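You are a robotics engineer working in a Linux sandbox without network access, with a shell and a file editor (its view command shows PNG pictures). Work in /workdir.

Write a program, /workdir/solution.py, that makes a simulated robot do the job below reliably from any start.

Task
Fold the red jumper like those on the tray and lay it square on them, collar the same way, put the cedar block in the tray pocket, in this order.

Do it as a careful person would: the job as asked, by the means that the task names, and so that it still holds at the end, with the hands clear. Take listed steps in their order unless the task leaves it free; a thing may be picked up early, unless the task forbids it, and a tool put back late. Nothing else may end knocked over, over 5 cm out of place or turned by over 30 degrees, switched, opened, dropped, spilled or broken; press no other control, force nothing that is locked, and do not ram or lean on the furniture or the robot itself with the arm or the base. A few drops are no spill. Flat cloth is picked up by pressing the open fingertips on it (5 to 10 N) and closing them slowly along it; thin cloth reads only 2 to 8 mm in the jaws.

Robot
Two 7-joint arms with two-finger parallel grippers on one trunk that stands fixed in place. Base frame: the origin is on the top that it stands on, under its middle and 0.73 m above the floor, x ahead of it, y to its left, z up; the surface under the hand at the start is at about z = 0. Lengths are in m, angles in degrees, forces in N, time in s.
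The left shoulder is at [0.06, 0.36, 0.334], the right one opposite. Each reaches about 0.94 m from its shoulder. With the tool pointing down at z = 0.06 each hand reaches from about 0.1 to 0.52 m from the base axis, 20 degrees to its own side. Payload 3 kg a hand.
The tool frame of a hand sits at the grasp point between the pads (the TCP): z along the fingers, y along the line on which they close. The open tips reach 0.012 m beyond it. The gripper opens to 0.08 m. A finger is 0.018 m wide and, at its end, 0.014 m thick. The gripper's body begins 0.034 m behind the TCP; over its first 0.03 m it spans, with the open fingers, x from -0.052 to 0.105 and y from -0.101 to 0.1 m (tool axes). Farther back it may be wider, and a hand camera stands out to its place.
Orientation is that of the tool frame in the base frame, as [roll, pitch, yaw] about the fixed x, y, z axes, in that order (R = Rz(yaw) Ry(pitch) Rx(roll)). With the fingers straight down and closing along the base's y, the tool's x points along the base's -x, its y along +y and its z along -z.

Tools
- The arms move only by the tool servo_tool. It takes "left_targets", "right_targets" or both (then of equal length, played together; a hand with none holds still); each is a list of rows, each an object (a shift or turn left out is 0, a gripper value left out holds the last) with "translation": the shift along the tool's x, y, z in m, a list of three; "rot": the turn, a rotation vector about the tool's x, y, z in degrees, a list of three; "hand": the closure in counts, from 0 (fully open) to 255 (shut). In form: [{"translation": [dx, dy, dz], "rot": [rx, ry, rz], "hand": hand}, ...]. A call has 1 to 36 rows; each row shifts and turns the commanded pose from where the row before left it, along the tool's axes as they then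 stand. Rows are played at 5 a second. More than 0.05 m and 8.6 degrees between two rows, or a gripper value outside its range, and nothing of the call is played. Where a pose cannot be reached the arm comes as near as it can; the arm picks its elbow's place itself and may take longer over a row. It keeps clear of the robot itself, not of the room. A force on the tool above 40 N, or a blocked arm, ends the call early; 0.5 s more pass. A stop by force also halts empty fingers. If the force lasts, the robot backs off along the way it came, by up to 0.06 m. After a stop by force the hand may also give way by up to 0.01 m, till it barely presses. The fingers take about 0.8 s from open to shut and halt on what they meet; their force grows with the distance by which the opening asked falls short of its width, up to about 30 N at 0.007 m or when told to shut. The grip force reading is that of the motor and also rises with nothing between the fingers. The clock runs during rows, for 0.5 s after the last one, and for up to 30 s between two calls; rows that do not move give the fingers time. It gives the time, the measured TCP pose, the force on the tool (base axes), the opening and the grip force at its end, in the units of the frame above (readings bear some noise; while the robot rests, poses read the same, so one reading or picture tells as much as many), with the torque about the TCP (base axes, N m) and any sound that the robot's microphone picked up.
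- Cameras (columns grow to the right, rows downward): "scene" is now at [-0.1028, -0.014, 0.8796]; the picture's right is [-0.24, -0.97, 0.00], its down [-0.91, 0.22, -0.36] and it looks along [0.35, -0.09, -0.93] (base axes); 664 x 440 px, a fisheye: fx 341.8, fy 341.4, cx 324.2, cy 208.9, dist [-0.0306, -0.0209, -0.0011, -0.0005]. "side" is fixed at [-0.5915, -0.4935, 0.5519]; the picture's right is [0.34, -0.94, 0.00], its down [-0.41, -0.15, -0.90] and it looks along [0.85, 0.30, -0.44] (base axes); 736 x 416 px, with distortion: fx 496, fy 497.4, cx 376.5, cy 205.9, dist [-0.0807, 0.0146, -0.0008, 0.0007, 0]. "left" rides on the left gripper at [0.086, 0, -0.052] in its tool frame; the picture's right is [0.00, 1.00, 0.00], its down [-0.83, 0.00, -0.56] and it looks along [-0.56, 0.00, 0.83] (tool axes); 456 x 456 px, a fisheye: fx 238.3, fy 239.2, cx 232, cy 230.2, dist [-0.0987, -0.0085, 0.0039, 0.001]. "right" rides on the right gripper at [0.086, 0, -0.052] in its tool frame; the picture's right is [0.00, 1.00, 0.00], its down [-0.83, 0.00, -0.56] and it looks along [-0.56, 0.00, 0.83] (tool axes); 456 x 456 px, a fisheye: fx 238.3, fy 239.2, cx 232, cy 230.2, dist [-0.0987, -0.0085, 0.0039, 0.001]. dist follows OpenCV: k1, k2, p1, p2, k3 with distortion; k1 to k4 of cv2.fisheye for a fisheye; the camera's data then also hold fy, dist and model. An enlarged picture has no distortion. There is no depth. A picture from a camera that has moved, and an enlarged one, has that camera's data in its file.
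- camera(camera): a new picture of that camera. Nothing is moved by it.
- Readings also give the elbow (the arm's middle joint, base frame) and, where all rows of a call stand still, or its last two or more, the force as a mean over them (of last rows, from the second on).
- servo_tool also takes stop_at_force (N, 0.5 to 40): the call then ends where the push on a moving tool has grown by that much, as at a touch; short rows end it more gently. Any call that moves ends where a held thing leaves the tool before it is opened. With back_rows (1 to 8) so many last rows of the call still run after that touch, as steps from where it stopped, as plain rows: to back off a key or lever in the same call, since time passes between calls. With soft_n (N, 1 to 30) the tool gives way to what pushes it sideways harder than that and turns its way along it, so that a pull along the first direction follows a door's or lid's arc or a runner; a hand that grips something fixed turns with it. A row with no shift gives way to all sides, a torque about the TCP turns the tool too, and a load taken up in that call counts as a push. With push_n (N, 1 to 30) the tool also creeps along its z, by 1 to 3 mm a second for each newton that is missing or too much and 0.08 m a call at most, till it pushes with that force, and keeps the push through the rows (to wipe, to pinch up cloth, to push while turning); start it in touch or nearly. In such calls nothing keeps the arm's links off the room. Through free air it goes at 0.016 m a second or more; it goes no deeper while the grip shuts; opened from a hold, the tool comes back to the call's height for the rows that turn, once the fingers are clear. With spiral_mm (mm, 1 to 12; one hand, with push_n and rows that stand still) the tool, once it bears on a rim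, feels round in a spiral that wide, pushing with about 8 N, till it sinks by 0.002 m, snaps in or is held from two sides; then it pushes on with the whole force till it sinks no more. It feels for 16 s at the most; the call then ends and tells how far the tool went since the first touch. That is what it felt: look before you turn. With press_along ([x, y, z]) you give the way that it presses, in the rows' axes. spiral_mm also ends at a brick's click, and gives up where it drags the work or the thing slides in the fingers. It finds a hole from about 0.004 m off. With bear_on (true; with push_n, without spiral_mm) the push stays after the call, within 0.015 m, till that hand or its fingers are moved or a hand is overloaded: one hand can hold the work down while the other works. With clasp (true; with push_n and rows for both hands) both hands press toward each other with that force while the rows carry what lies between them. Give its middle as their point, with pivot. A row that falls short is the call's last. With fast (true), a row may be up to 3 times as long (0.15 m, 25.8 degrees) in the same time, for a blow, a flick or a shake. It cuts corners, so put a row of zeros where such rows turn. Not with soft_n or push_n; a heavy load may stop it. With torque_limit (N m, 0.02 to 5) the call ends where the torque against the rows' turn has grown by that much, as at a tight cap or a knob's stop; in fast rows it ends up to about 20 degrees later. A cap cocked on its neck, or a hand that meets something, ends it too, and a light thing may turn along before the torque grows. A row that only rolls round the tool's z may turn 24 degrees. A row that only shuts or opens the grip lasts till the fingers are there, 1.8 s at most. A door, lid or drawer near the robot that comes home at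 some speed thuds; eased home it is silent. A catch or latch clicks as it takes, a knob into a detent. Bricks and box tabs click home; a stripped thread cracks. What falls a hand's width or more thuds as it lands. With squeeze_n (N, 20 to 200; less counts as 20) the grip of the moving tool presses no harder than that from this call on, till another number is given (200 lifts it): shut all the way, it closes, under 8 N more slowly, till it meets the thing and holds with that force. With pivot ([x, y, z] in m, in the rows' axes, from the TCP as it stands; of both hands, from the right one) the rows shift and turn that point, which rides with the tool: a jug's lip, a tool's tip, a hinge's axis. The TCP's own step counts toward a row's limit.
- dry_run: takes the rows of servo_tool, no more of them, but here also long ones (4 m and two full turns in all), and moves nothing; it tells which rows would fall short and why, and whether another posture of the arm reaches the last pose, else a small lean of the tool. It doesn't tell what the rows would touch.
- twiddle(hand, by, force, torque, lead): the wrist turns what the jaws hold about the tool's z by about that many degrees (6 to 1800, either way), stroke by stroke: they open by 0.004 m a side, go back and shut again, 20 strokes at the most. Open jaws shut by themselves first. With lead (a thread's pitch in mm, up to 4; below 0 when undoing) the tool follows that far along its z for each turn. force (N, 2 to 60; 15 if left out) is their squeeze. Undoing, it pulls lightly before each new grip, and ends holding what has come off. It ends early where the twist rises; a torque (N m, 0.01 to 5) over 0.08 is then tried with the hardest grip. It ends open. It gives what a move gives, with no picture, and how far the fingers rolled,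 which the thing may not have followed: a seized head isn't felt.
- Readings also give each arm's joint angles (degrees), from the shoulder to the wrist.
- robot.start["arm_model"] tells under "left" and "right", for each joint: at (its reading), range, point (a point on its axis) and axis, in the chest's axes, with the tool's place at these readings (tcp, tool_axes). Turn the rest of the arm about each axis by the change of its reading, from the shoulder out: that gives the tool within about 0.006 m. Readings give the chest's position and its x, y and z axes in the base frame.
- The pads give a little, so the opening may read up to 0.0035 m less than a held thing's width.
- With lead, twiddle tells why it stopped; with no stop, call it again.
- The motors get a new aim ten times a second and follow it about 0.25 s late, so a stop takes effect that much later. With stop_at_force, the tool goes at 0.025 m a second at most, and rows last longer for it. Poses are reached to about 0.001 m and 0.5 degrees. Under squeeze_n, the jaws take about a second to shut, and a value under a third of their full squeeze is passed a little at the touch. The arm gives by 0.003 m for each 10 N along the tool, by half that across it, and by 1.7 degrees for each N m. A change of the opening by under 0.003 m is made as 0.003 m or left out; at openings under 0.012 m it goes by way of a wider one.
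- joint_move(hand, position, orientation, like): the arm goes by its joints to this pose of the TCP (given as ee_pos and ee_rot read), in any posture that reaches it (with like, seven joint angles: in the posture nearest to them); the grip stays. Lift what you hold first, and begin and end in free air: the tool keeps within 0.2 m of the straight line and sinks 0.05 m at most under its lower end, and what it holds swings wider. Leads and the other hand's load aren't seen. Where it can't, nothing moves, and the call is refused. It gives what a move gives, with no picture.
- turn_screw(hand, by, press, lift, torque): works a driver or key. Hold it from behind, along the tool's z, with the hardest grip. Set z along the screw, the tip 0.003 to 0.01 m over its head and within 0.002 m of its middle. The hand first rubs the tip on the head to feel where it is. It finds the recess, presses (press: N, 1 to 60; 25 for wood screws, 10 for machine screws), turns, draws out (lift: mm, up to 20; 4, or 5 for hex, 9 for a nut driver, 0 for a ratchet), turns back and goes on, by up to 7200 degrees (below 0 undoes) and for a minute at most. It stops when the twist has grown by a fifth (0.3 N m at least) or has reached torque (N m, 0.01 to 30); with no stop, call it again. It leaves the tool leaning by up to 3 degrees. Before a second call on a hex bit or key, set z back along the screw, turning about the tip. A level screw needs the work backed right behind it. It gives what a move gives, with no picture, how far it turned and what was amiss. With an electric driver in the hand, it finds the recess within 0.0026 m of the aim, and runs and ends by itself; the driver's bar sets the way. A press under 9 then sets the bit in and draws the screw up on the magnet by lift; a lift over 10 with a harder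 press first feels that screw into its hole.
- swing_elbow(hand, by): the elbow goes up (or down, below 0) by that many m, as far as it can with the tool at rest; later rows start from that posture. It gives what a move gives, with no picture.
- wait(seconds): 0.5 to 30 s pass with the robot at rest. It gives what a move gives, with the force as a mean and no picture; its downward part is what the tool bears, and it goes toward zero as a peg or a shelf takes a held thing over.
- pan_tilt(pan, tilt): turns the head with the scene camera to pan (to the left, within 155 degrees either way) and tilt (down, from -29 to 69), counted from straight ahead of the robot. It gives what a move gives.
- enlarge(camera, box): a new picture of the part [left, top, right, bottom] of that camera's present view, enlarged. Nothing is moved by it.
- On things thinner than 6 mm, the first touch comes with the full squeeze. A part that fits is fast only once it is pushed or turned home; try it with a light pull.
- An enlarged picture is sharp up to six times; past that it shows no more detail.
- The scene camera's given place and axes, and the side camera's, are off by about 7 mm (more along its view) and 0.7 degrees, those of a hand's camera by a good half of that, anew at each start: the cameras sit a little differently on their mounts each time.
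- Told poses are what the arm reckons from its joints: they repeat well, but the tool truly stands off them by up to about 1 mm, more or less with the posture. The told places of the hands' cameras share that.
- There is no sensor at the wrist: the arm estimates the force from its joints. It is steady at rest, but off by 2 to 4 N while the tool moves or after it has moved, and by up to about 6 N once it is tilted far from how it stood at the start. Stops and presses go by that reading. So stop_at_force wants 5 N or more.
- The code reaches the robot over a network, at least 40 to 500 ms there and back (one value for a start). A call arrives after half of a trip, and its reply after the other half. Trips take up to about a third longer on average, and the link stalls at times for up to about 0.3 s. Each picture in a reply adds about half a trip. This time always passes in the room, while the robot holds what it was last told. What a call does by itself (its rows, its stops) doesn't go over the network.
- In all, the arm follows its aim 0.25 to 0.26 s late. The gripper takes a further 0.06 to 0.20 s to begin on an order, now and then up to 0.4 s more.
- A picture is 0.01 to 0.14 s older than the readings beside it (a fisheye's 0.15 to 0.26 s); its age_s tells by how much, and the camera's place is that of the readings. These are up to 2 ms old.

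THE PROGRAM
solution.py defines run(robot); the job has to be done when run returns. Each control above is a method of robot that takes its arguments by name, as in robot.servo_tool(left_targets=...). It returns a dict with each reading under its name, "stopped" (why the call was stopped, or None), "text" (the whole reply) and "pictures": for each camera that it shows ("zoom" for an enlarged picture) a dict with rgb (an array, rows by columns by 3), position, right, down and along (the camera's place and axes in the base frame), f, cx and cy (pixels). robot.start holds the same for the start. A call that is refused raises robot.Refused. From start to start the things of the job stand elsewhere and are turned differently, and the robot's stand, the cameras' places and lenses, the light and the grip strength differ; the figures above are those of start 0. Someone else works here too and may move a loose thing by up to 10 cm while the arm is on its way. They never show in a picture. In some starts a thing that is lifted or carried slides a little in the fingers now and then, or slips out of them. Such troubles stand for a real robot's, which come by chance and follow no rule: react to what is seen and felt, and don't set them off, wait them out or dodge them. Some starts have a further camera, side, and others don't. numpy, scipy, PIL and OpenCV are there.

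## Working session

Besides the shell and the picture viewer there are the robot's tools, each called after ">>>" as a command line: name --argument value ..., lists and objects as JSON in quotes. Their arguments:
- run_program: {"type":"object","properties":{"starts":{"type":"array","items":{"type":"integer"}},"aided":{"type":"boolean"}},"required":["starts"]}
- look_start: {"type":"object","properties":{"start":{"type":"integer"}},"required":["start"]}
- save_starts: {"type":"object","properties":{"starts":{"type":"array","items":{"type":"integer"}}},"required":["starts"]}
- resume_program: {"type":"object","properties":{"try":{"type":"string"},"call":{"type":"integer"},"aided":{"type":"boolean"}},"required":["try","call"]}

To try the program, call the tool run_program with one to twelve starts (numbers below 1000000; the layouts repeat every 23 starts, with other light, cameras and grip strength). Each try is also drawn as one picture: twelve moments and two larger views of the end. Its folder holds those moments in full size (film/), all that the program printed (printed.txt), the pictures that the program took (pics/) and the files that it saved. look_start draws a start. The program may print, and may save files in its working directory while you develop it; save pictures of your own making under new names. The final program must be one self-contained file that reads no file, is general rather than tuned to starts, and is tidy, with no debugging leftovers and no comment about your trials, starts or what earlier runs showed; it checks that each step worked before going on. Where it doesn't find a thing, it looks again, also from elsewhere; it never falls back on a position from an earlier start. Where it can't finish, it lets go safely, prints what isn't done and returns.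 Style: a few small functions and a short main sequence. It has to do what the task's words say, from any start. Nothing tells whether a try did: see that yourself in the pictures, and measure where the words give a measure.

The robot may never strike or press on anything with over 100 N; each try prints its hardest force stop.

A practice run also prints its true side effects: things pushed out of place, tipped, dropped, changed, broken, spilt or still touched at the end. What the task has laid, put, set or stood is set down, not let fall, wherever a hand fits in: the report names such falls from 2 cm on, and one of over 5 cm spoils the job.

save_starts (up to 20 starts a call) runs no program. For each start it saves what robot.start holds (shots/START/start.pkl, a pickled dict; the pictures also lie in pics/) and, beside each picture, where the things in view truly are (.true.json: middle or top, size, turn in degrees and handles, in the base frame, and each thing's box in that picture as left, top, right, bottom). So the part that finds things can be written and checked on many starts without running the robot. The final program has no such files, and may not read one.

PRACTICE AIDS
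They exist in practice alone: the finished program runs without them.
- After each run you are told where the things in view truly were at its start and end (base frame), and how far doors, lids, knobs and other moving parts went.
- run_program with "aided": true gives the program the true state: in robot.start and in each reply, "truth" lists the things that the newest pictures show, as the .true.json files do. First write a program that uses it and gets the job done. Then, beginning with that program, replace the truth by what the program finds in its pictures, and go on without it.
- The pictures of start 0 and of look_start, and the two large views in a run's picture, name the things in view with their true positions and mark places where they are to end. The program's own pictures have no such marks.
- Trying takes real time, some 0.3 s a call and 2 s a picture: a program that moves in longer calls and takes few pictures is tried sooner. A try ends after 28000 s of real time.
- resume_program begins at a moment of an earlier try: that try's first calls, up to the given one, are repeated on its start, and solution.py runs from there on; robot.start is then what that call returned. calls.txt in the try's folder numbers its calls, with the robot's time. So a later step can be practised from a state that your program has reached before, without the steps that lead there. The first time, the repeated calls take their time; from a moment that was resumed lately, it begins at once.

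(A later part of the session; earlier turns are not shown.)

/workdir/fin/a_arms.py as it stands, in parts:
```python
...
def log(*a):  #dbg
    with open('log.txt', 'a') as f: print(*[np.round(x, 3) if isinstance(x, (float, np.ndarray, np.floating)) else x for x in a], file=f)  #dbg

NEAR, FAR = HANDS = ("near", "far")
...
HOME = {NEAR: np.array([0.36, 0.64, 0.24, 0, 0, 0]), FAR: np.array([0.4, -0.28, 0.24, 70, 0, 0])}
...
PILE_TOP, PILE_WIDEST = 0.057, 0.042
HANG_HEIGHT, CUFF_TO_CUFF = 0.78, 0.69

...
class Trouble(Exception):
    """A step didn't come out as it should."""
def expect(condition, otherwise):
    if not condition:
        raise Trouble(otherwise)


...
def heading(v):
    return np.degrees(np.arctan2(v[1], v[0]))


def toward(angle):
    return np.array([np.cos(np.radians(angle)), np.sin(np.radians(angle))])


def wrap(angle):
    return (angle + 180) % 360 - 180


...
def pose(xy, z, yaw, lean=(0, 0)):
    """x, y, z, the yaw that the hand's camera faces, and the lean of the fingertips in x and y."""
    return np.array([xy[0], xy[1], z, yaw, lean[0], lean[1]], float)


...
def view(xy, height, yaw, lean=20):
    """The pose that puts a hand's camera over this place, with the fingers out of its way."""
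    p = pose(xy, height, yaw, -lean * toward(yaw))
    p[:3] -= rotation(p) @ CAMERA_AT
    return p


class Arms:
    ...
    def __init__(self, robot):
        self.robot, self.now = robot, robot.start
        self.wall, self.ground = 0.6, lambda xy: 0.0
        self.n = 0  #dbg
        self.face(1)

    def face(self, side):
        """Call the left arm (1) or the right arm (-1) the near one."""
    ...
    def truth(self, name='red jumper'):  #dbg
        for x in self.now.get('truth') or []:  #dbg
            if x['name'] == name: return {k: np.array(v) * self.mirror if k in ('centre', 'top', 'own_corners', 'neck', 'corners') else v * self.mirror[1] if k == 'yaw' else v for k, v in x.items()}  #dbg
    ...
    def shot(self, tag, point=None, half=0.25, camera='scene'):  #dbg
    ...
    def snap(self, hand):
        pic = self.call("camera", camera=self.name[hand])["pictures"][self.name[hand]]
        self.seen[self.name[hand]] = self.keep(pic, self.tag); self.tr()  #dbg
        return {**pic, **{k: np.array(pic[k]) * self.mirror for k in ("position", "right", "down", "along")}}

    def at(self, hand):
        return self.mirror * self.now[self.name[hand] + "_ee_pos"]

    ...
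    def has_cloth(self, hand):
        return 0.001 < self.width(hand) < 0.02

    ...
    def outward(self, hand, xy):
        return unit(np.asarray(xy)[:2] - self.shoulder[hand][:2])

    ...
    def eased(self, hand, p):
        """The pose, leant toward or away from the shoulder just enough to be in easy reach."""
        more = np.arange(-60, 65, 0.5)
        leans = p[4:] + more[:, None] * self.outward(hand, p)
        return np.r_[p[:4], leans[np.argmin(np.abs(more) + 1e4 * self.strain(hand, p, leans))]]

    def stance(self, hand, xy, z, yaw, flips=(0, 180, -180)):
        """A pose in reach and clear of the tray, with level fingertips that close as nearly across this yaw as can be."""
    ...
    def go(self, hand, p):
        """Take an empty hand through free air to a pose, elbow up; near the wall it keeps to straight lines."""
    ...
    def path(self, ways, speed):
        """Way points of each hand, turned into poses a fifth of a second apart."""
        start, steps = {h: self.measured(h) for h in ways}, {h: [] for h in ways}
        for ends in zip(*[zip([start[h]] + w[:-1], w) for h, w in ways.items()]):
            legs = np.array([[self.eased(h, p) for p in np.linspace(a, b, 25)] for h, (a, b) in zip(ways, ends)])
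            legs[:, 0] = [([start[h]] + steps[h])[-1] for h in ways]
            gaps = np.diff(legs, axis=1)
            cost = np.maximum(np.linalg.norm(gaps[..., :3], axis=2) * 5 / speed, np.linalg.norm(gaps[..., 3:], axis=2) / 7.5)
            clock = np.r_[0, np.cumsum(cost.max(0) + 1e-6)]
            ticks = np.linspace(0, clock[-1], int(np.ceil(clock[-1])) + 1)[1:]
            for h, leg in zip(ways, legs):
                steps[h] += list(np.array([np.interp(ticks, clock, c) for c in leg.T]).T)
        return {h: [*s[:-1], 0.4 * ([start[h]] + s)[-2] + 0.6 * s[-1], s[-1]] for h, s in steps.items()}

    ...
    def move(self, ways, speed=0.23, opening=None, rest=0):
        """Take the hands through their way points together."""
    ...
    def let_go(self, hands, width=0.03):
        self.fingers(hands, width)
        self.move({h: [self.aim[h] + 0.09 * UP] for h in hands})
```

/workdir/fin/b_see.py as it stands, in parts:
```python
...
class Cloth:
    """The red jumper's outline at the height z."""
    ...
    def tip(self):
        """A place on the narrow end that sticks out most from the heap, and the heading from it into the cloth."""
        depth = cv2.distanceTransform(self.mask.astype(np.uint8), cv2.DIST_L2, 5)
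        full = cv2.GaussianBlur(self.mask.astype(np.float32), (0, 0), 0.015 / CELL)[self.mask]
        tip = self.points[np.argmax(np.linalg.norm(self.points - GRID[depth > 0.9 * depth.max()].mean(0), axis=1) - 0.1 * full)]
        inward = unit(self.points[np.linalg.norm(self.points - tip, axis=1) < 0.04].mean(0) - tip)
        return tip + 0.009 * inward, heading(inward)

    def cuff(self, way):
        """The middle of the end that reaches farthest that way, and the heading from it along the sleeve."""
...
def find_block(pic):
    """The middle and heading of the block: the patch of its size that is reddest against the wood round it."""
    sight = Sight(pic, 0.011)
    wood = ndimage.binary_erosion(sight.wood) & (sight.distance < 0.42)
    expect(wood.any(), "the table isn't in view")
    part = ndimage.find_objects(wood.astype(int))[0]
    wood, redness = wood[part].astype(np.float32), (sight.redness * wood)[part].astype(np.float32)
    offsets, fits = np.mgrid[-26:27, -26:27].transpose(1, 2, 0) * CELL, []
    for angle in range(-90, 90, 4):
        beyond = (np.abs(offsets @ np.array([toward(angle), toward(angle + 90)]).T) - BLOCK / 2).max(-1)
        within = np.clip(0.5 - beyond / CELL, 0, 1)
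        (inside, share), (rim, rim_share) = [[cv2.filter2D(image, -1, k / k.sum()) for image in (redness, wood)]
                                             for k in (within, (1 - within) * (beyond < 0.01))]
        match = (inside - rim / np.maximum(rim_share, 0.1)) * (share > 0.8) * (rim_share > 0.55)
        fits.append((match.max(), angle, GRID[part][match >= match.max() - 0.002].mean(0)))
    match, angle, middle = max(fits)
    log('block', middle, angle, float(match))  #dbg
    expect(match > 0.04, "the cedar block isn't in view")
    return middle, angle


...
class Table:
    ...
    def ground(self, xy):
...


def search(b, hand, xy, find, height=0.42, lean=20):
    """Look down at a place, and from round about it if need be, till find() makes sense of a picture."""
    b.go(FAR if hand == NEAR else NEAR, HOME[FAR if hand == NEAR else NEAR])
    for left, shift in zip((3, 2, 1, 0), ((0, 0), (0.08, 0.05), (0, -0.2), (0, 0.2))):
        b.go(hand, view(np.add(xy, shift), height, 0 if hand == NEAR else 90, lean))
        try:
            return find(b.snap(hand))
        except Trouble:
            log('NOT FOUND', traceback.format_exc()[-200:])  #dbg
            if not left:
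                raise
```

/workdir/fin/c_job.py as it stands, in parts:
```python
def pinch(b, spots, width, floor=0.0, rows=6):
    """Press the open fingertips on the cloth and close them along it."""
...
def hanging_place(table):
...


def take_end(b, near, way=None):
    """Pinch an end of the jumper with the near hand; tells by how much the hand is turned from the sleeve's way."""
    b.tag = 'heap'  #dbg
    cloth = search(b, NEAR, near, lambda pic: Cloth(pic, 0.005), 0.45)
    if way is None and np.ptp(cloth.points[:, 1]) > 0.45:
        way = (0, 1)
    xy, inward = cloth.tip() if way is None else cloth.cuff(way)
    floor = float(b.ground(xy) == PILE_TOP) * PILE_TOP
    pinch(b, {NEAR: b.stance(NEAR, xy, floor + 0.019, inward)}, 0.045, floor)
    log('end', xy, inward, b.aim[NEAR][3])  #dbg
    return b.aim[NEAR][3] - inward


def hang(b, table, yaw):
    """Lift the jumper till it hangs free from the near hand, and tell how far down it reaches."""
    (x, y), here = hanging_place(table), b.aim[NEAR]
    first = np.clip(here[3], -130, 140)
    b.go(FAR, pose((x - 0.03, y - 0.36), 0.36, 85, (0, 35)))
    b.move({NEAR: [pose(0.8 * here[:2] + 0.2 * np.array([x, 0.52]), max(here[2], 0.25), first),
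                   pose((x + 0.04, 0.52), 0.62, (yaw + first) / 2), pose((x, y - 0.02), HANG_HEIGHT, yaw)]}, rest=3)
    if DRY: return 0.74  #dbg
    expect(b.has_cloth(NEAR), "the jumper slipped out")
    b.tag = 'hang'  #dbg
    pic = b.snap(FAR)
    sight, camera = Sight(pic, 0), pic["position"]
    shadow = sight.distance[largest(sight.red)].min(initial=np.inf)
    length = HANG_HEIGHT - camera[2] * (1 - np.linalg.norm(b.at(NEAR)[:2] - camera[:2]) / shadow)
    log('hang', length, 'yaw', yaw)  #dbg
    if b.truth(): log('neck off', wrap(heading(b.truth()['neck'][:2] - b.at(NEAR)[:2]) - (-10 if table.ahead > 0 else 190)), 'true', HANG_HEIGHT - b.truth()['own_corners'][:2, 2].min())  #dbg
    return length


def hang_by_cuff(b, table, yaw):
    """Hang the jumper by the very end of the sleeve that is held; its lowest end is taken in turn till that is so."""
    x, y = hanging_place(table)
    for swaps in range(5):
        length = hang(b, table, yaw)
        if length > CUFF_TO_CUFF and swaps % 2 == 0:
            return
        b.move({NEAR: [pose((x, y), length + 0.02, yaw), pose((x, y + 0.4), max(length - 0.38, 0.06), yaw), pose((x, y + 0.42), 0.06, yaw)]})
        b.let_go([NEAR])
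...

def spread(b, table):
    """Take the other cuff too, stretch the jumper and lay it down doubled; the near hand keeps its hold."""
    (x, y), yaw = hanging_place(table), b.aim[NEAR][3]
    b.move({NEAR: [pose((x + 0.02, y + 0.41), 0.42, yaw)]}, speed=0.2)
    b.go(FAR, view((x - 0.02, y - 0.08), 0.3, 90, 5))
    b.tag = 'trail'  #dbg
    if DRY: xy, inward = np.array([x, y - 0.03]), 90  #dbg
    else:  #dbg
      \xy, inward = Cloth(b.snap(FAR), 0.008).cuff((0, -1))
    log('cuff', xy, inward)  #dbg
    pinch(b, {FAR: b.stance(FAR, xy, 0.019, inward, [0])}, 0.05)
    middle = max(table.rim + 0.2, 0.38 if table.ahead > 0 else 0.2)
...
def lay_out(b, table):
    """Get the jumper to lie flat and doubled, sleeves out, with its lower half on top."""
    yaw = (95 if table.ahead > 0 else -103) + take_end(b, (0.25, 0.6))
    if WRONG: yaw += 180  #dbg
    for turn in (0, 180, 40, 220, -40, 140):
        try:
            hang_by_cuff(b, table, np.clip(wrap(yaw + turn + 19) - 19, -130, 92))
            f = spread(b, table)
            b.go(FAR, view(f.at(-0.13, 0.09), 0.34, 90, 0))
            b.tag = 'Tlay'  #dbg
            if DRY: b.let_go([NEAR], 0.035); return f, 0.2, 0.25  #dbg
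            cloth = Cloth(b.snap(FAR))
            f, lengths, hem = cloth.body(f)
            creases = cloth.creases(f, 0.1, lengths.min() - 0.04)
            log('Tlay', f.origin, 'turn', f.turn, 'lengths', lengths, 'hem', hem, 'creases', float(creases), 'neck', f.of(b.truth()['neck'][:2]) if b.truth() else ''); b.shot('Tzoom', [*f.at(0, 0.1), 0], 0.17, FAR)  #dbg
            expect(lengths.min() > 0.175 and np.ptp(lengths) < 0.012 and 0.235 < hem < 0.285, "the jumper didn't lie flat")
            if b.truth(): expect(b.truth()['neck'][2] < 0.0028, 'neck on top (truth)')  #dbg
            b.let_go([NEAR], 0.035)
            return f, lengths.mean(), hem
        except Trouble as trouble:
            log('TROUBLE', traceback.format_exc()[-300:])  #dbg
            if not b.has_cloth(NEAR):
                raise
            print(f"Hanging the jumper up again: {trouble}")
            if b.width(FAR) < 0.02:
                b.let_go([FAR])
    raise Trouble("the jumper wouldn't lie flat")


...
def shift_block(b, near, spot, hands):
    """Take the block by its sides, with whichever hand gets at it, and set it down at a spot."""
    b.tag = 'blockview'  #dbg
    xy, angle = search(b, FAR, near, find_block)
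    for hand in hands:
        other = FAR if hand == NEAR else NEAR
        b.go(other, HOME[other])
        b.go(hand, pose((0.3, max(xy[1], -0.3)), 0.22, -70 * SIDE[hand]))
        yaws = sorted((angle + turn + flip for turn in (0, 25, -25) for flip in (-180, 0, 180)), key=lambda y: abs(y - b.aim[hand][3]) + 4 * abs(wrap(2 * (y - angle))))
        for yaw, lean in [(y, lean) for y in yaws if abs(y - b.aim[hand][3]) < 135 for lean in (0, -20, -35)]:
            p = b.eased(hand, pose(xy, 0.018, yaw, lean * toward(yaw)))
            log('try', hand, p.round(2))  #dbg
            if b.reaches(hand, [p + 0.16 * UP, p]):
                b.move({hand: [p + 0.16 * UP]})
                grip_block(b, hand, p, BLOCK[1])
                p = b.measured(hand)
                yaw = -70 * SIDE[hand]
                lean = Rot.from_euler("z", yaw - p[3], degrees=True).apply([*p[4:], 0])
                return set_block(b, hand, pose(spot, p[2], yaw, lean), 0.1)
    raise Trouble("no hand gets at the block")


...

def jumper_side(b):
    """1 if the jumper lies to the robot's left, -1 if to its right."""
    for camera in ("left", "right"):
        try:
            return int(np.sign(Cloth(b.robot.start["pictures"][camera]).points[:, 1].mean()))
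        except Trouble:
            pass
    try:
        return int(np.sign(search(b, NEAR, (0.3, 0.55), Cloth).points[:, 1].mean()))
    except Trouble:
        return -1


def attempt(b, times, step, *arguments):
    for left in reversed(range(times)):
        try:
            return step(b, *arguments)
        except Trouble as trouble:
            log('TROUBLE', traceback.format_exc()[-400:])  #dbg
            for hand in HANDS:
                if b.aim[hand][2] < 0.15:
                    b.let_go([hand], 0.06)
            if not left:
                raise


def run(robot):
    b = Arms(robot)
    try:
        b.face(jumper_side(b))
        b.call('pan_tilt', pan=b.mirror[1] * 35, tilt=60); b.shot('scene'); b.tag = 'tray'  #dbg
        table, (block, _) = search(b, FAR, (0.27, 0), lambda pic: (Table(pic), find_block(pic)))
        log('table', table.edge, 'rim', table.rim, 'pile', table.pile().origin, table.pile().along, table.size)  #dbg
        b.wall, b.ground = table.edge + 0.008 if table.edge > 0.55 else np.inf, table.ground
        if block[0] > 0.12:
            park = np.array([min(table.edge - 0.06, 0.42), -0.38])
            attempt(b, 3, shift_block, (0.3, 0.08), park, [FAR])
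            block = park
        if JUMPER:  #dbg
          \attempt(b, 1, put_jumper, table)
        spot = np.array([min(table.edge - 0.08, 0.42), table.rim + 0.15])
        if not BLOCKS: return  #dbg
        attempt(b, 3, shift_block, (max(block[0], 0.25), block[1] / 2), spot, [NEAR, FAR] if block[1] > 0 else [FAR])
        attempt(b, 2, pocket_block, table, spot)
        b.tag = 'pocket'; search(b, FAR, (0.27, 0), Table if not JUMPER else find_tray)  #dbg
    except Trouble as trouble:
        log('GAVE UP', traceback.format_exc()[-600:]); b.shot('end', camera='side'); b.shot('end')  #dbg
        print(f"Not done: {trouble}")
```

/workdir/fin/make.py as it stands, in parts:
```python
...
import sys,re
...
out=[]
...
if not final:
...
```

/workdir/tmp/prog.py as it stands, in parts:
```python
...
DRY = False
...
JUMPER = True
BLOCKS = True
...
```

View /workdir/tmp/m.png

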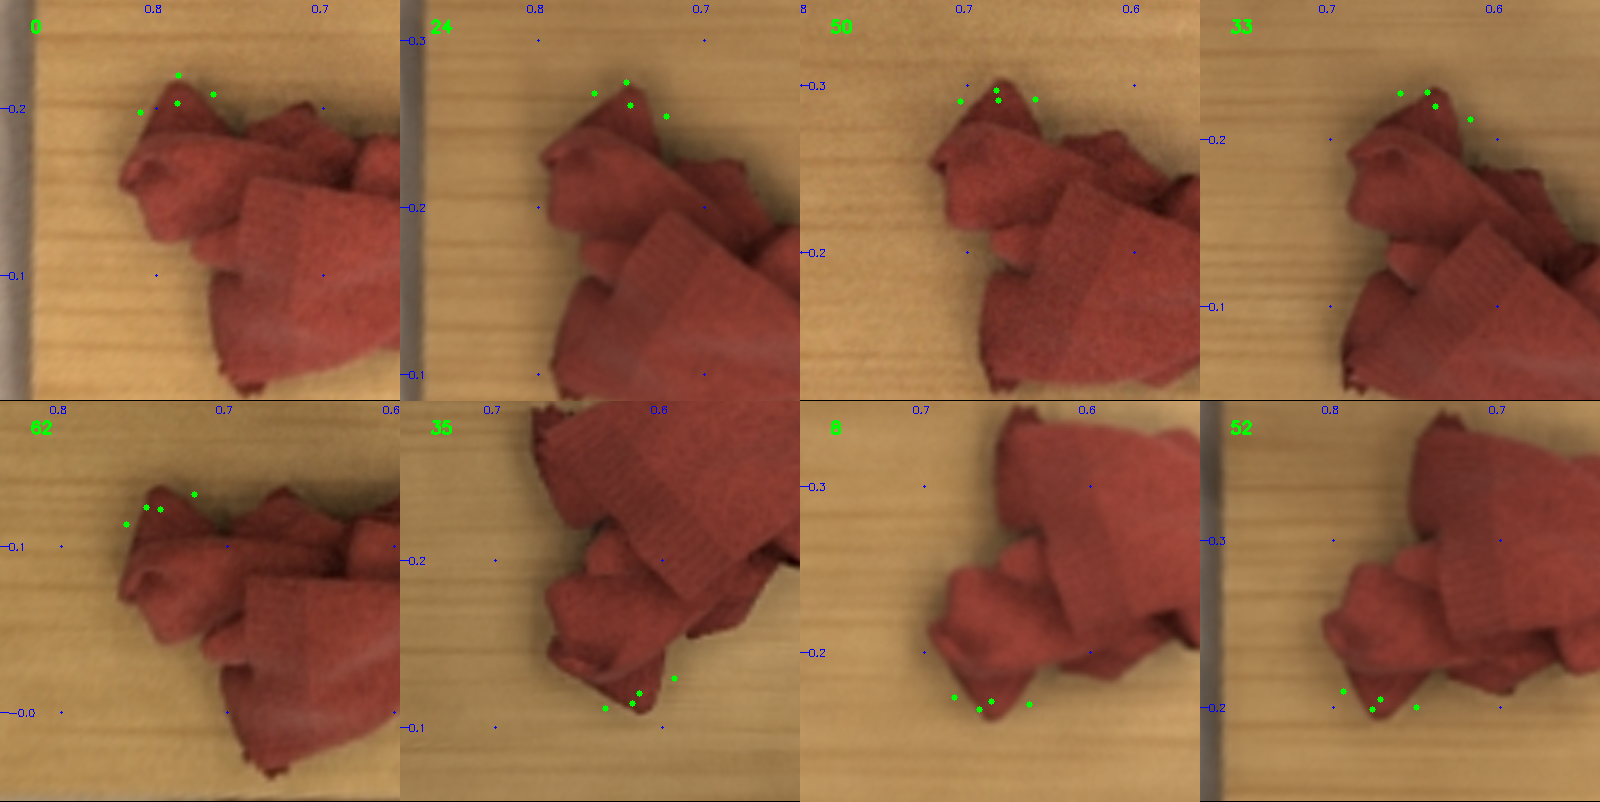

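```bash
cd /workdir; python3 - <<'E'
import re
def sub(path,a,b,n=1):
    s=open(path).read(); assert a in s,a; open(path,'w').write(s.replace(a,b) if n==0 else s.replace(a,b,n))
def between(path,a,b,new):
    s=open(path).read(); i=s.index(a); j=s.index(b,i); open(path,'w').write(s[:i]+new+s[j:])
A,B,C='fin/a_arms.py','fin/b_see.py','fin/c_job.py'
between(C,'def take_end','def spread','''def take_end(b, near, way=None):
    """Pinch an end of the jumper with the near hand, and tell by how much the hand is turned from the sleeve's way."""
    def find(pic):
        cloth = Cloth(pic, 0.005)
        return cloth.cuff(way or (0, 1)) if way or np.ptp(cloth.points[:, 1]) > 0.45 else cloth.tip()
    b.tag = 'heap'  #dbg
    (first, _), (xy, inward) = [search(b, NEAR, near, find, 0.45, yaw) for yaw in (-90, 90)]
    log('end', first, xy, inward, b.truth()['own_corners'][:2, :2].ravel() if b.truth() else '')  #dbg
    if np.linalg.norm(first - xy) < 0.03:
        xy = (first + xy) / 2
    floor = PILE_TOP * (b.ground(xy) == PILE_TOP)
    pinch(b, {NEAR: b.stance(NEAR, xy, floor + 0.019, inward)}, 0.045, floor)
    return b.aim[NEAR][3] - inward


def trail(b, table, yaw):
    """Hang the jumper up and lower it sideways, so that its lowest end trails on the table; tells where that end is."""
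    (x, y), here = hanging_place(table), b.aim[NEAR]
    first = np.clip(here[3], -130, 140)
    b.go(FAR, HOME[FAR])
    b.move({NEAR: [pose(0.8 * here[:2] + 0.2 * np.array([x, 0.52]), max(here[2], 0.25), first),
                   pose((x + 0.04, 0.52), 0.62, (yaw + first) / 2), pose((x, y - 0.02), HANG_HEIGHT, yaw)]}, rest=3)
    b.shot('hangscene', [x, y, 0.35], 0.3)  #dbg
    if b.truth(): log('hang yaw', yaw, 'neck off', wrap(heading(b.truth()['neck'][:2] - b.at(NEAR)[:2]) - (-10 if table.ahead > 0 else 190)), 'length', HANG_HEIGHT - b.truth()['own_corners'][:2, 2].min(), 'held', b.truth()['own_corners'][:2, 2].argmax())  #dbg
    b.move({NEAR: [pose((x + 0.02, y + 0.41), 0.42, yaw)]}, speed=0.2)
    b.go(FAR, view((x - 0.02, y - 0.08), 0.3, 90, 5))
    b.tag = 'trail'  #dbg
    if DRY: return np.array([x, y - 0.03]), 90  #dbg
    expect(b.has_cloth(NEAR), "the jumper slipped out")
    return Cloth(b.snap(FAR), 0.008).cuff((0, -1))


def take_both_cuffs(b, table, yaw):
    """If the jumper hangs short, the near hand takes its lowest end instead; twice, so that its front stays outward."""
    x, y = hanging_place(table)
    for swaps in range(5):
        xy, inward = trail(b, table, yaw)
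        log('cuff', xy, 'beyond', xy[1] - y, inward)  #dbg
        if xy[1] < y + 0.1 and swaps % 2 == 0:
            return pinch(b, {FAR: b.stance(FAR, xy, 0.019, inward, [0])}, 0.05)
        b.move({NEAR: [pose((x - 0.15, y + 0.42), 0.06, yaw)]})
        b.let_go([NEAR])
        take_end(b, xy, (0, -1))
    raise Trouble("no cuff was found")


''')
between(C,'def spread','    middle = max(','''def spread(b, table):
    """Stretch the jumper between its cuffs and lay it down doubled; the near hand keeps its hold."""
    (x, y), yaw = hanging_place(table), b.aim[NEAR][3]
''')
sub(C,'hang_by_cuff(b, table, np','take_both_cuffs(b, table, np')
between(C,'def jumper_side','def attempt','''def face_jumper(b):
    """Turn to the side that the jumper lies on; the side that the hands start on is searched first."""
    side = 1 if b.at(NEAR)[1] + b.at(FAR)[1] > 0 else -1
    b.tag = 'side'  #dbg
    try:
        b.face(side)
        search(b, NEAR, (0.3, 0.6), Cloth)
    except Trouble:
        b.face(-side)
        search(b, NEAR, (0.3, 0.6), Cloth)


''')
sub(C,'b.face(jumper_side(b))','face_jumper(b)')
sub(A,'HANG_HEIGHT, CUFF_TO_CUFF = 0.78, 0.69','HANG_HEIGHT = 0.78')
sub(B,'height=0.42, lean=20):','height=0.42, yaw=None):')
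sub(B,"0 if hand == NEAR else 90, lean))","90 * (hand == FAR) if yaw is None else yaw))")
sub(B,"tip + 0.009 * inward","tip + 0.008 * inward")
sub(A,"legs = np.array([[self.eased(h, p) for p","legs = np.array([[self.eased(h, p) if self.easing else p for p")
sub(A,"self.wall, self.ground = 0.6, lambda xy: 0.0","self.wall, self.ground, self.easing = 0.6, lambda xy: 0.0, True")
sub(C,"p = b.eased(hand, pose(xy, 0.018, yaw, lean * toward(yaw)))","p = pose(xy, 0.018, yaw, lean * toward(yaw))")
sub(C,"        if block[0] > 0.12:\n","        b.easing = False\n        if block[0] > 0.12:\n")
sub(C,"        if JUMPER:  #dbg\n","        b.easing = True\n        if JUMPER:  #dbg\n")
sub(C,"        if not BLOCKS: return  #dbg\n","        if not BLOCKS: return  #dbg\n        b.easing = False\n")
E
python3 fin/make.py JUMPER=False
```

```text
854 lines
```

>>> run_program --starts '[0,1,4,5,7,9,10,13,21,2,8,26]' --aided true

```text
start 0: the program ran to its end; ended at 114 s after 71 calls; force stops 0; side effects: none; picture: runs/022_start0/film.png
truly, at the start (base frame, m): red jumper middle [0.144, -0.689, 0.023], its own corners (two of the hem, then the upper outer ends) [[0.121, -0.622, 0.003], [0.22, -0.787, 0.003], [0.138, -0.76, 0.035], [0.118, -0.665, 0.001]], the middle of its top edge [0.207, -0.698, 0.004], 19% lying open; cedar block middle [0.006, -0.122, 0.011], turned 39.0 degrees; tray pocket top [0.372, -0.019, 0.006], turned -111.0 degrees; knitwear tray middle [0.259, 0.025, 0.015], turned -111.0 degrees
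truly, at the end (base frame, m): red jumper middle [0.144, -0.689, 0.023], its own corners (two of the hem, then the upper outer ends) [[0.121, -0.622, 0.003], [0.22, -0.787, 0.003], [0.138, -0.76, 0.035], [0.118, -0.665, 0.001]], the middle of its top edge [0.207, -0.698, 0.004], 19% lying open; cedar block middle [0.371, -0.021, 0.017], turned 69.0 degrees; tray pocket top [0.372, -0.019, 0.006], turned -111.0 degrees; folded grey jumper middle [0.203, 0.041, 0.044], turned -110.0 degrees; folded cream jumper middle [0.208, 0.046, 0.019], turned -113.0 degrees; knitwear tray middle [0.259, 0.025, 0.015], turned -111.0 degrees

start 1: the program ran to its end; ended at 101 s after 52 calls; force stops 0; side effects: none; picture: runs/022_start1/film.png
truly, at the start (base frame, m): red jumper middle [0.163, -0.692, 0.023], its own corners (two of the hem, then the upper outer ends) [[0.114, -0.642, 0.003], [0.275, -0.747, 0.003], [0.189, -0.759, 0.035], [0.13, -0.682, 0.001]], the middle of its top edge [0.224, -0.673, 0.004], 19% lying open; cedar block middle [0.013, -0.156, 0.011], turned 9.0 degrees; tray pocket top [0.369, 0.094, 0.006], turned -90.0 degrees
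truly, at the end (base frame, m): red jumper middle [0.163, -0.692, 0.023], its own corners (two of the hem, then the upper outer ends) [[0.114, -0.642, 0.003], [0.275, -0.747, 0.003], [0.189, -0.759, 0.035], [0.13, -0.682, 0.001]], the middle of its top edge [0.224, -0.673, 0.004], 19% lying open; cedar block middle [0.374, 0.095, 0.017], turned 90.0 degrees; tray pocket top [0.369, 0.094, 0.006], turned -90.0 degrees; folded grey jumper middle [0.19, 0.09, 0.044], turned -89.0 degrees; folded cream jumper middle [0.196, 0.098, 0.019], turned -92.0 degrees; knitwear tray middle [0.248, 0.095, 0.015], turned -90.0 degrees

start 4: the program ran to its end; ended at 92 s after 47 calls; force stops 0; side effects: none; picture: runs/022_start4/film.png
truly, at the start (base frame, m): red jumper middle [0.197, -0.608, 0.023], its own corners (two of the hem, then the upper outer ends) [[0.158, -0.55, 0.003], [0.297, -0.683, 0.003], [0.21, -0.679, 0.035], [0.167, -0.592, 0.001]], the middle of its top edge [0.26, -0.601, 0.004], 19% lying open; cedar block middle [0.0, -0.117, 0.011], turned -96.0 degrees; tray pocket top [0.391, 0.06, 0.006], turned -89.0 degrees; knitwear tray middle [0.27, 0.057, 0.015], turned -89.0 degrees
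truly, at the end (base frame, m): red jumper middle [0.197, -0.608, 0.023], its own corners (two of the hem, then the upper outer ends) [[0.158, -0.55, 0.003], [0.297, -0.683, 0.003], [0.21, -0.679, 0.035], [0.167, -0.592, 0.001]], the middle of its top edge [0.26, -0.601, 0.004], 19% lying open; cedar block middle [0.395, 0.057, 0.017], turned -87.0 degrees; tray pocket top [0.391, 0.06, 0.006], turned -89.0 degrees; folded grey jumper middle [0.212, 0.05, 0.044], turned -87.0 degrees; folded cream jumper middle [0.217, 0.058, 0.019], turned -90.0 degrees; knitwear tray middle [0.27, 0.057, 0.015], turned -89.0 degrees

start 5: the program ran to its end; ended at 43 s after 31 calls; force stops 0; side effects: cedar was dropped, not set down; cedar block was let fall 5 cm into its place; picture: runs/022_start5/film.png
truly, at the start (base frame, m): red jumper middle [0.126, -0.657, 0.023], its own corners (two of the hem, then the upper outer ends) [[0.093, -0.595, 0.003], [0.217, -0.742, 0.003], [0.131, -0.729, 0.035], [0.097, -0.638, 0.001]], the middle of its top edge [0.189, -0.656, 0.004], 19% lying open; cedar block middle [0.004, -0.183, 0.011], turned 82.0 degrees; tray pocket top [0.383, -0.03, 0.006], turned -93.0 degrees; knitwear tray middle [0.262, -0.023, 0.015], turned -93.0 degrees; folded grey jumper middle [0.204, -0.025, 0.044], turned -92.0 degrees; folded cream jumper middle [0.213, -0.017, 0.019], turned -95.0 degrees
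truly, at the end (base frame, m): red jumper middle [0.126, -0.657, 0.023], its own corners (two of the hem, then the upper outer ends) [[0.093, -0.595, 0.003], [0.217, -0.742, 0.003], [0.131, -0.729, 0.035], [0.097, -0.638, 0.001]], the middle of its top edge [0.189, -0.656, 0.004], 19% lying open; cedar block middle [0.0, -0.175, 0.011], turned 56.0 degrees; tray pocket top [0.383, -0.03, 0.006], turned -93.0 degrees; folded grey jumper middle [0.204, -0.025, 0.044], turned -92.0 degrees; folded cream jumper middle [0.213, -0.017, 0.019], turned -95.0 degrees; knitwear tray middle [0.262, -0.023, 0.015], turned -93.0 degrees; pale swift arm middle [0.097, -0.29, -0.299], turned -90.0 degrees; skein peg middle [0.247, -0.32, -0.257], turned -90.0 degrees
Not done: a hand fell short

start 7: the program ran to its end; ended at 151 s after 74 calls; force stops 0; side effects: none; picture: runs/022_start7/film.png
truly, at the start (base frame, m): red jumper middle [0.14, -0.67, 0.023], its own corners (two of the hem, then the upper outer ends) [[0.121, -0.602, 0.003], [0.212, -0.772, 0.003], [0.131, -0.741, 0.035], [0.116, -0.645, 0.001]], the middle of its top edge [0.203, -0.682, 0.004], 19% lying open; cedar block middle [-0.001, -0.14, 0.011], turned -92.0 degrees; tray pocket top [0.368, -0.014, 0.006], turned -92.0 degrees; knitwear tray middle [0.247, -0.008, 0.015], turned -92.0 degrees
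truly, at the end (base frame, m): red jumper middle [0.14, -0.67, 0.023], its own corners (two of the hem, then the upper outer ends) [[0.121, -0.602, 0.003], [0.212, -0.772, 0.003], [0.131, -0.741, 0.035], [0.116, -0.645, 0.001]], the middle of its top edge [0.203, -0.682, 0.004], 19% lying open; cedar block middle [0.373, -0.009, 0.017], turned -93.0 degrees; tray pocket top [0.368, -0.014, 0.006], turned -92.0 degrees; folded grey jumper middle [0.189, -0.011, 0.044], turned -91.0 degrees; folded cream jumper middle [0.197, -0.004, 0.019], turned -94.0 degrees; knitwear tray middle [0.247, -0.008, 0.015], turned -92.0 degrees

start 9: the program ran to its end; ended at 137 s after 107 calls; force stops 0; side effects: cedar was dropped, not set down; cedar block was let fall 8 cm into its place; picture: runs/022_start9/film.png
truly, at the start (base frame, m): red jumper middle [0.181, -0.647, 0.023], its own corners (two of the hem, then the upper outer ends) [[0.169, -0.578, 0.003], [0.24, -0.756, 0.003], [0.163, -0.717, 0.035], [0.159, -0.62, 0.001]], the middle of its top edge [0.241, -0.666, 0.004], 19% lying open; cedar block middle [0.031, -0.15, 0.011], turned 177.0 degrees; tray pocket top [0.35, 0.006, 0.006], turned -91.0 degrees; knitwear tray middle [0.229, 0.007, 0.015], turned -91.0 degrees; folded grey jumper middle [0.171, 0.002, 0.044], turned -89.0 degrees; folded cream jumper middle [0.177, 0.01, 0.019], turned -92.0 degrees
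truly, at the end (base frame, m): red jumper middle [0.181, -0.647, 0.023], its own corners (two of the hem, then the upper outer ends) [[0.169, -0.578, 0.003], [0.24, -0.756, 0.003], [0.163, -0.717, 0.035], [0.159, -0.62, 0.001]], the middle of its top edge [0.241, -0.666, 0.004], 19% lying open; cedar block middle [0.091, -0.17, 0.011], turned 147.0 degrees; tray pocket top [0.35, 0.006, 0.006], turned -91.0 degrees; folded grey jumper middle [0.171, 0.003, 0.044], turned -89.0 degrees; folded cream jumper middle [0.177, 0.01, 0.019], turned -92.0 degrees; knitwear tray middle [0.229, 0.007, 0.015], turned -91.0 degrees; skein peg middle [0.247, -0.32, -0.257], turned -90.0 degrees; pale swift arm middle [0.097, -0.29, -0.299], turned -90.0 degrees
Not done: the fingers landed on the block

start 10: the program ran to its end; ended at 84 s after 46 calls; force stops 1, the hardest at 40 N; side effects: none; picture: runs/022_start10/film.png
truly, at the start (base frame, m): red jumper middle [0.112, -0.597, 0.023], its own corners (two of the hem, then the upper outer ends) [[0.058, -0.552, 0.003], [0.228, -0.642, 0.003], [0.143, -0.661, 0.035], [0.078, -0.59, 0.001]], the middle of its top edge [0.17, -0.572, 0.004], 19% lying open; cedar block middle [0.033, -0.135, 0.011], turned 132.0 degrees; tray pocket top [0.365, 0.146, 0.006], turned -64.0 degrees
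truly, at the end (base frame, m): red jumper middle [0.112, -0.597, 0.023], its own corners (two of the hem, then the upper outer ends) [[0.058, -0.552, 0.003], [0.228, -0.642, 0.003], [0.143, -0.661, 0.035], [0.078, -0.59, 0.001]], the middle of its top edge [0.17, -0.572, 0.004], 19% lying open; cedar block middle [0.391, 0.112, 0.017], turned 116.0 degrees; tray pocket top [0.365, 0.146, 0.006], turned -64.0 degrees; knitwear tray middle [0.256, 0.092, 0.015], turned -64.0 degrees; folded grey jumper middle [0.206, 0.062, 0.044], turned -63.0 degrees; folded cream jumper middle [0.205, 0.08, 0.019], turned -65.0 degrees
Not done: stopped (right hand): the force on the tool passed its limit at 40 N (the readings are from after the stop); the commanded pose is now the measured one

start 13: the program ran to its end; ended at 44 s after 25 calls; force stops 0; side effects: cedar was dropped, not set down; cedar block was let fall 8 cm into its place; picture: runs/022_start13/film.png
truly, at the start (base frame, m): red jumper middle [0.056, -0.617, 0.023], its own corners (two of the hem, then the upper outer ends) [[0.022, -0.556, 0.003], [0.148, -0.701, 0.003], [0.062, -0.689, 0.035], [0.026, -0.599, 0.001]], the middle of its top edge [0.119, -0.615, 0.004], 19% lying open; cedar block middle [0.006, -0.107, 0.011], turned -84.0 degrees; tray pocket top [0.384, -0.019, 0.006], turned -83.0 degrees; knitwear tray middle [0.263, -0.033, 0.015], turned -83.0 degrees; folded grey jumper middle [0.206, -0.046, 0.044], turned -82.0 degrees; folded cream jumper middle [0.209, -0.03, 0.019], turned -84.0 degrees
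truly, at the end (base frame, m): red jumper middle [0.056, -0.617, 0.023], its own corners (two of the hem, then the upper outer ends) [[0.022, -0.556, 0.003], [0.148, -0.701, 0.003], [0.062, -0.689, 0.035], [0.026, -0.599, 0.001]], the middle of its top edge [0.119, -0.615, 0.004], 19% lying open; cedar block middle [0.011, -0.109, 0.011], turned -82.0 degrees; tray pocket top [0.384, -0.019, 0.006], turned -83.0 degrees; folded grey jumper middle [0.206, -0.046, 0.044], turned -82.0 degrees; folded cream jumper middle [0.209, -0.03, 0.019], turned -84.0 degrees; knitwear tray middle [0.263, -0.033, 0.015], turned -83.0 degrees
Not done: a hand fell short

start 21: the program ran to its end; ended at 87 s after 110 calls; force stops 0; side effects: none; picture: runs/022_start21/film.png
truly, at the start (base frame, m): red jumper middle [0.085, -0.594, 0.023], its own corners (two of the hem, then the upper outer ends) [[0.048, -0.535, 0.003], [0.183, -0.672, 0.003], [0.096, -0.665, 0.035], [0.055, -0.577, 0.001]], the middle of its top edge [0.149, -0.589, 0.004], 19% lying open; cedar block middle [-0.004, -0.186, 0.011], turned -44.0 degrees; tray pocket top [0.377, 0.033, 0.006], turned -77.0 degrees; knitwear tray middle [0.259, 0.005, 0.015], turned -77.0 degrees
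truly, at the end (base frame, m): red jumper middle [0.085, -0.594, 0.023], its own corners (two of the hem, then the upper outer ends) [[0.048, -0.535, 0.003], [0.183, -0.672, 0.003], [0.096, -0.665, 0.035], [0.055, -0.577, 0.001]], the middle of its top edge [0.149, -0.589, 0.004], 19% lying open; cedar block middle [-0.004, -0.186, 0.011], turned -44.0 degrees; tray pocket top [0.377, 0.033, 0.006], turned -77.0 degrees; folded grey jumper middle [0.204, -0.013, 0.044], turned -76.0 degrees; folded cream jumper middle [0.205, 0.008, 0.019], turned -78.0 degrees; knitwear tray middle [0.259, 0.005, 0.015], turned -77.0 degrees
Not done: no hand gets at the block

start 2: the program ran to its end; ended at 106 s after 56 calls; force stops 0; side effects: none; picture: runs/022_start2/film.png
truly, at the start (base frame, m): red jumper middle [0.268, 0.689, 0.023], its own corners (two of the hem, then the upper outer ends) [[0.296, 0.624, 0.003], [0.183, 0.78, 0.003], [0.268, 0.76, 0.035], [0.296, 0.668, 0.001]], the middle of its top edge [0.204, 0.692, 0.004], 18% lying open; cedar block middle [0.408, 0.178, 0.011], turned -119.0 degrees; tray pocket top [0.141, -0.059, 0.006], turned 96.0 degrees; folded grey jumper middle [0.319, -0.034, 0.044], turned 98.0 degrees; folded cream jumper middle [0.317, -0.048, 0.019], turned 95.0 degrees
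truly, at the end (base frame, m): red jumper middle [0.268, 0.689, 0.023], its own corners (two of the hem, then the upper outer ends) [[0.296, 0.624, 0.003], [0.183, 0.78, 0.003], [0.268, 0.76, 0.035], [0.296, 0.668, 0.001]], the middle of its top edge [0.204, 0.692, 0.004], 18% lying open; cedar block middle [0.139, -0.056, 0.017], turned -82.0 degrees; tray pocket top [0.141, -0.059, 0.006], turned 96.0 degrees; folded grey jumper middle [0.319, -0.034, 0.044], turned 98.0 degrees; folded cream jumper middle [0.317, -0.048, 0.019], turned 95.0 degrees; knitwear tray middle [0.262, -0.046, 0.015], turned 96.0 degrees

start 8: the program ran to its end; ended at 101 s after 55 calls; force stops 0; side effects: none; picture: runs/022_start8/film.png
truly, at the start (base frame, m): red jumper middle [0.258, 0.582, 0.023], its own corners (two of the hem, then the upper outer ends) [[0.291, 0.521, 0.003], [0.166, 0.667, 0.003], [0.252, 0.654, 0.035], [0.287, 0.564, 0.001]], the middle of its top edge [0.194, 0.581, 0.004], 19% lying open; cedar block middle [0.339, 0.055, 0.011], turned 35.0 degrees; tray pocket top [0.112, -0.125, 0.006], turned 88.0 degrees; folded grey jumper middle [0.291, -0.126, 0.044], turned 89.0 degrees; folded cream jumper middle [0.284, -0.133, 0.019], turned 87.0 degrees
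truly, at the end (base frame, m): red jumper middle [0.258, 0.582, 0.023], its own corners (two of the hem, then the upper outer ends) [[0.291, 0.521, 0.003], [0.166, 0.667, 0.003], [0.252, 0.654, 0.035], [0.287, 0.564, 0.001]], the middle of its top edge [0.194, 0.581, 0.004], 19% lying open; cedar block middle [0.111, -0.121, 0.017], turned 88.0 degrees; tray pocket top [0.112, -0.125, 0.006], turned 88.0 degrees; folded grey jumper middle [0.291, -0.126, 0.044], turned 89.0 degrees; folded cream jumper middle [0.284, -0.133, 0.019], turned 87.0 degrees; knitwear tray middle [0.233, -0.129, 0.015], turned 88.0 degrees

start 26: the program ran to its end; ended at 57 s after 38 calls; force stops 0; side effects: none; picture: runs/022_start26/film.png
truly, at the start (base frame, m): red jumper middle [0.287, 0.67, 0.023], its own corners (two of the hem, then the upper outer ends) [[0.311, 0.604, 0.003], [0.208, 0.766, 0.003], [0.291, 0.741, 0.035], [0.313, 0.647, 0.001]], the middle of its top edge [0.223, 0.677, 0.004], 19% lying open; cedar block middle [0.371, 0.134, 0.011], turned 21.0 degrees; tray pocket top [0.12, -0.032, 0.006], turned 83.0 degrees; folded grey jumper middle [0.299, -0.048, 0.044], turned 84.0 degrees; folded cream jumper middle [0.291, -0.055, 0.019], turned 82.0 degrees; knitwear tray middle [0.241, -0.046, 0.015], turned 83.0 degrees
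truly, at the end (base frame, m): red jumper middle [0.287, 0.67, 0.023], its own corners (two of the hem, then the upper outer ends) [[0.311, 0.604, 0.003], [0.208, 0.766, 0.003], [0.291, 0.741, 0.035], [0.313, 0.647, 0.001]], the middle of its top edge [0.223, 0.677, 0.004], 19% lying open; cedar block middle [0.371, 0.134, 0.011], turned 21.0 degrees; tray pocket top [0.12, -0.032, 0.006], turned 83.0 degrees; folded grey jumper middle [0.299, -0.048, 0.044], turned 84.0 degrees; folded cream jumper middle [0.291, -0.055, 0.019], turned 82.0 degrees; knitwear tray middle [0.241, -0.046, 0.015], turned 83.0 degrees
Not done: the block isn't where it was
```

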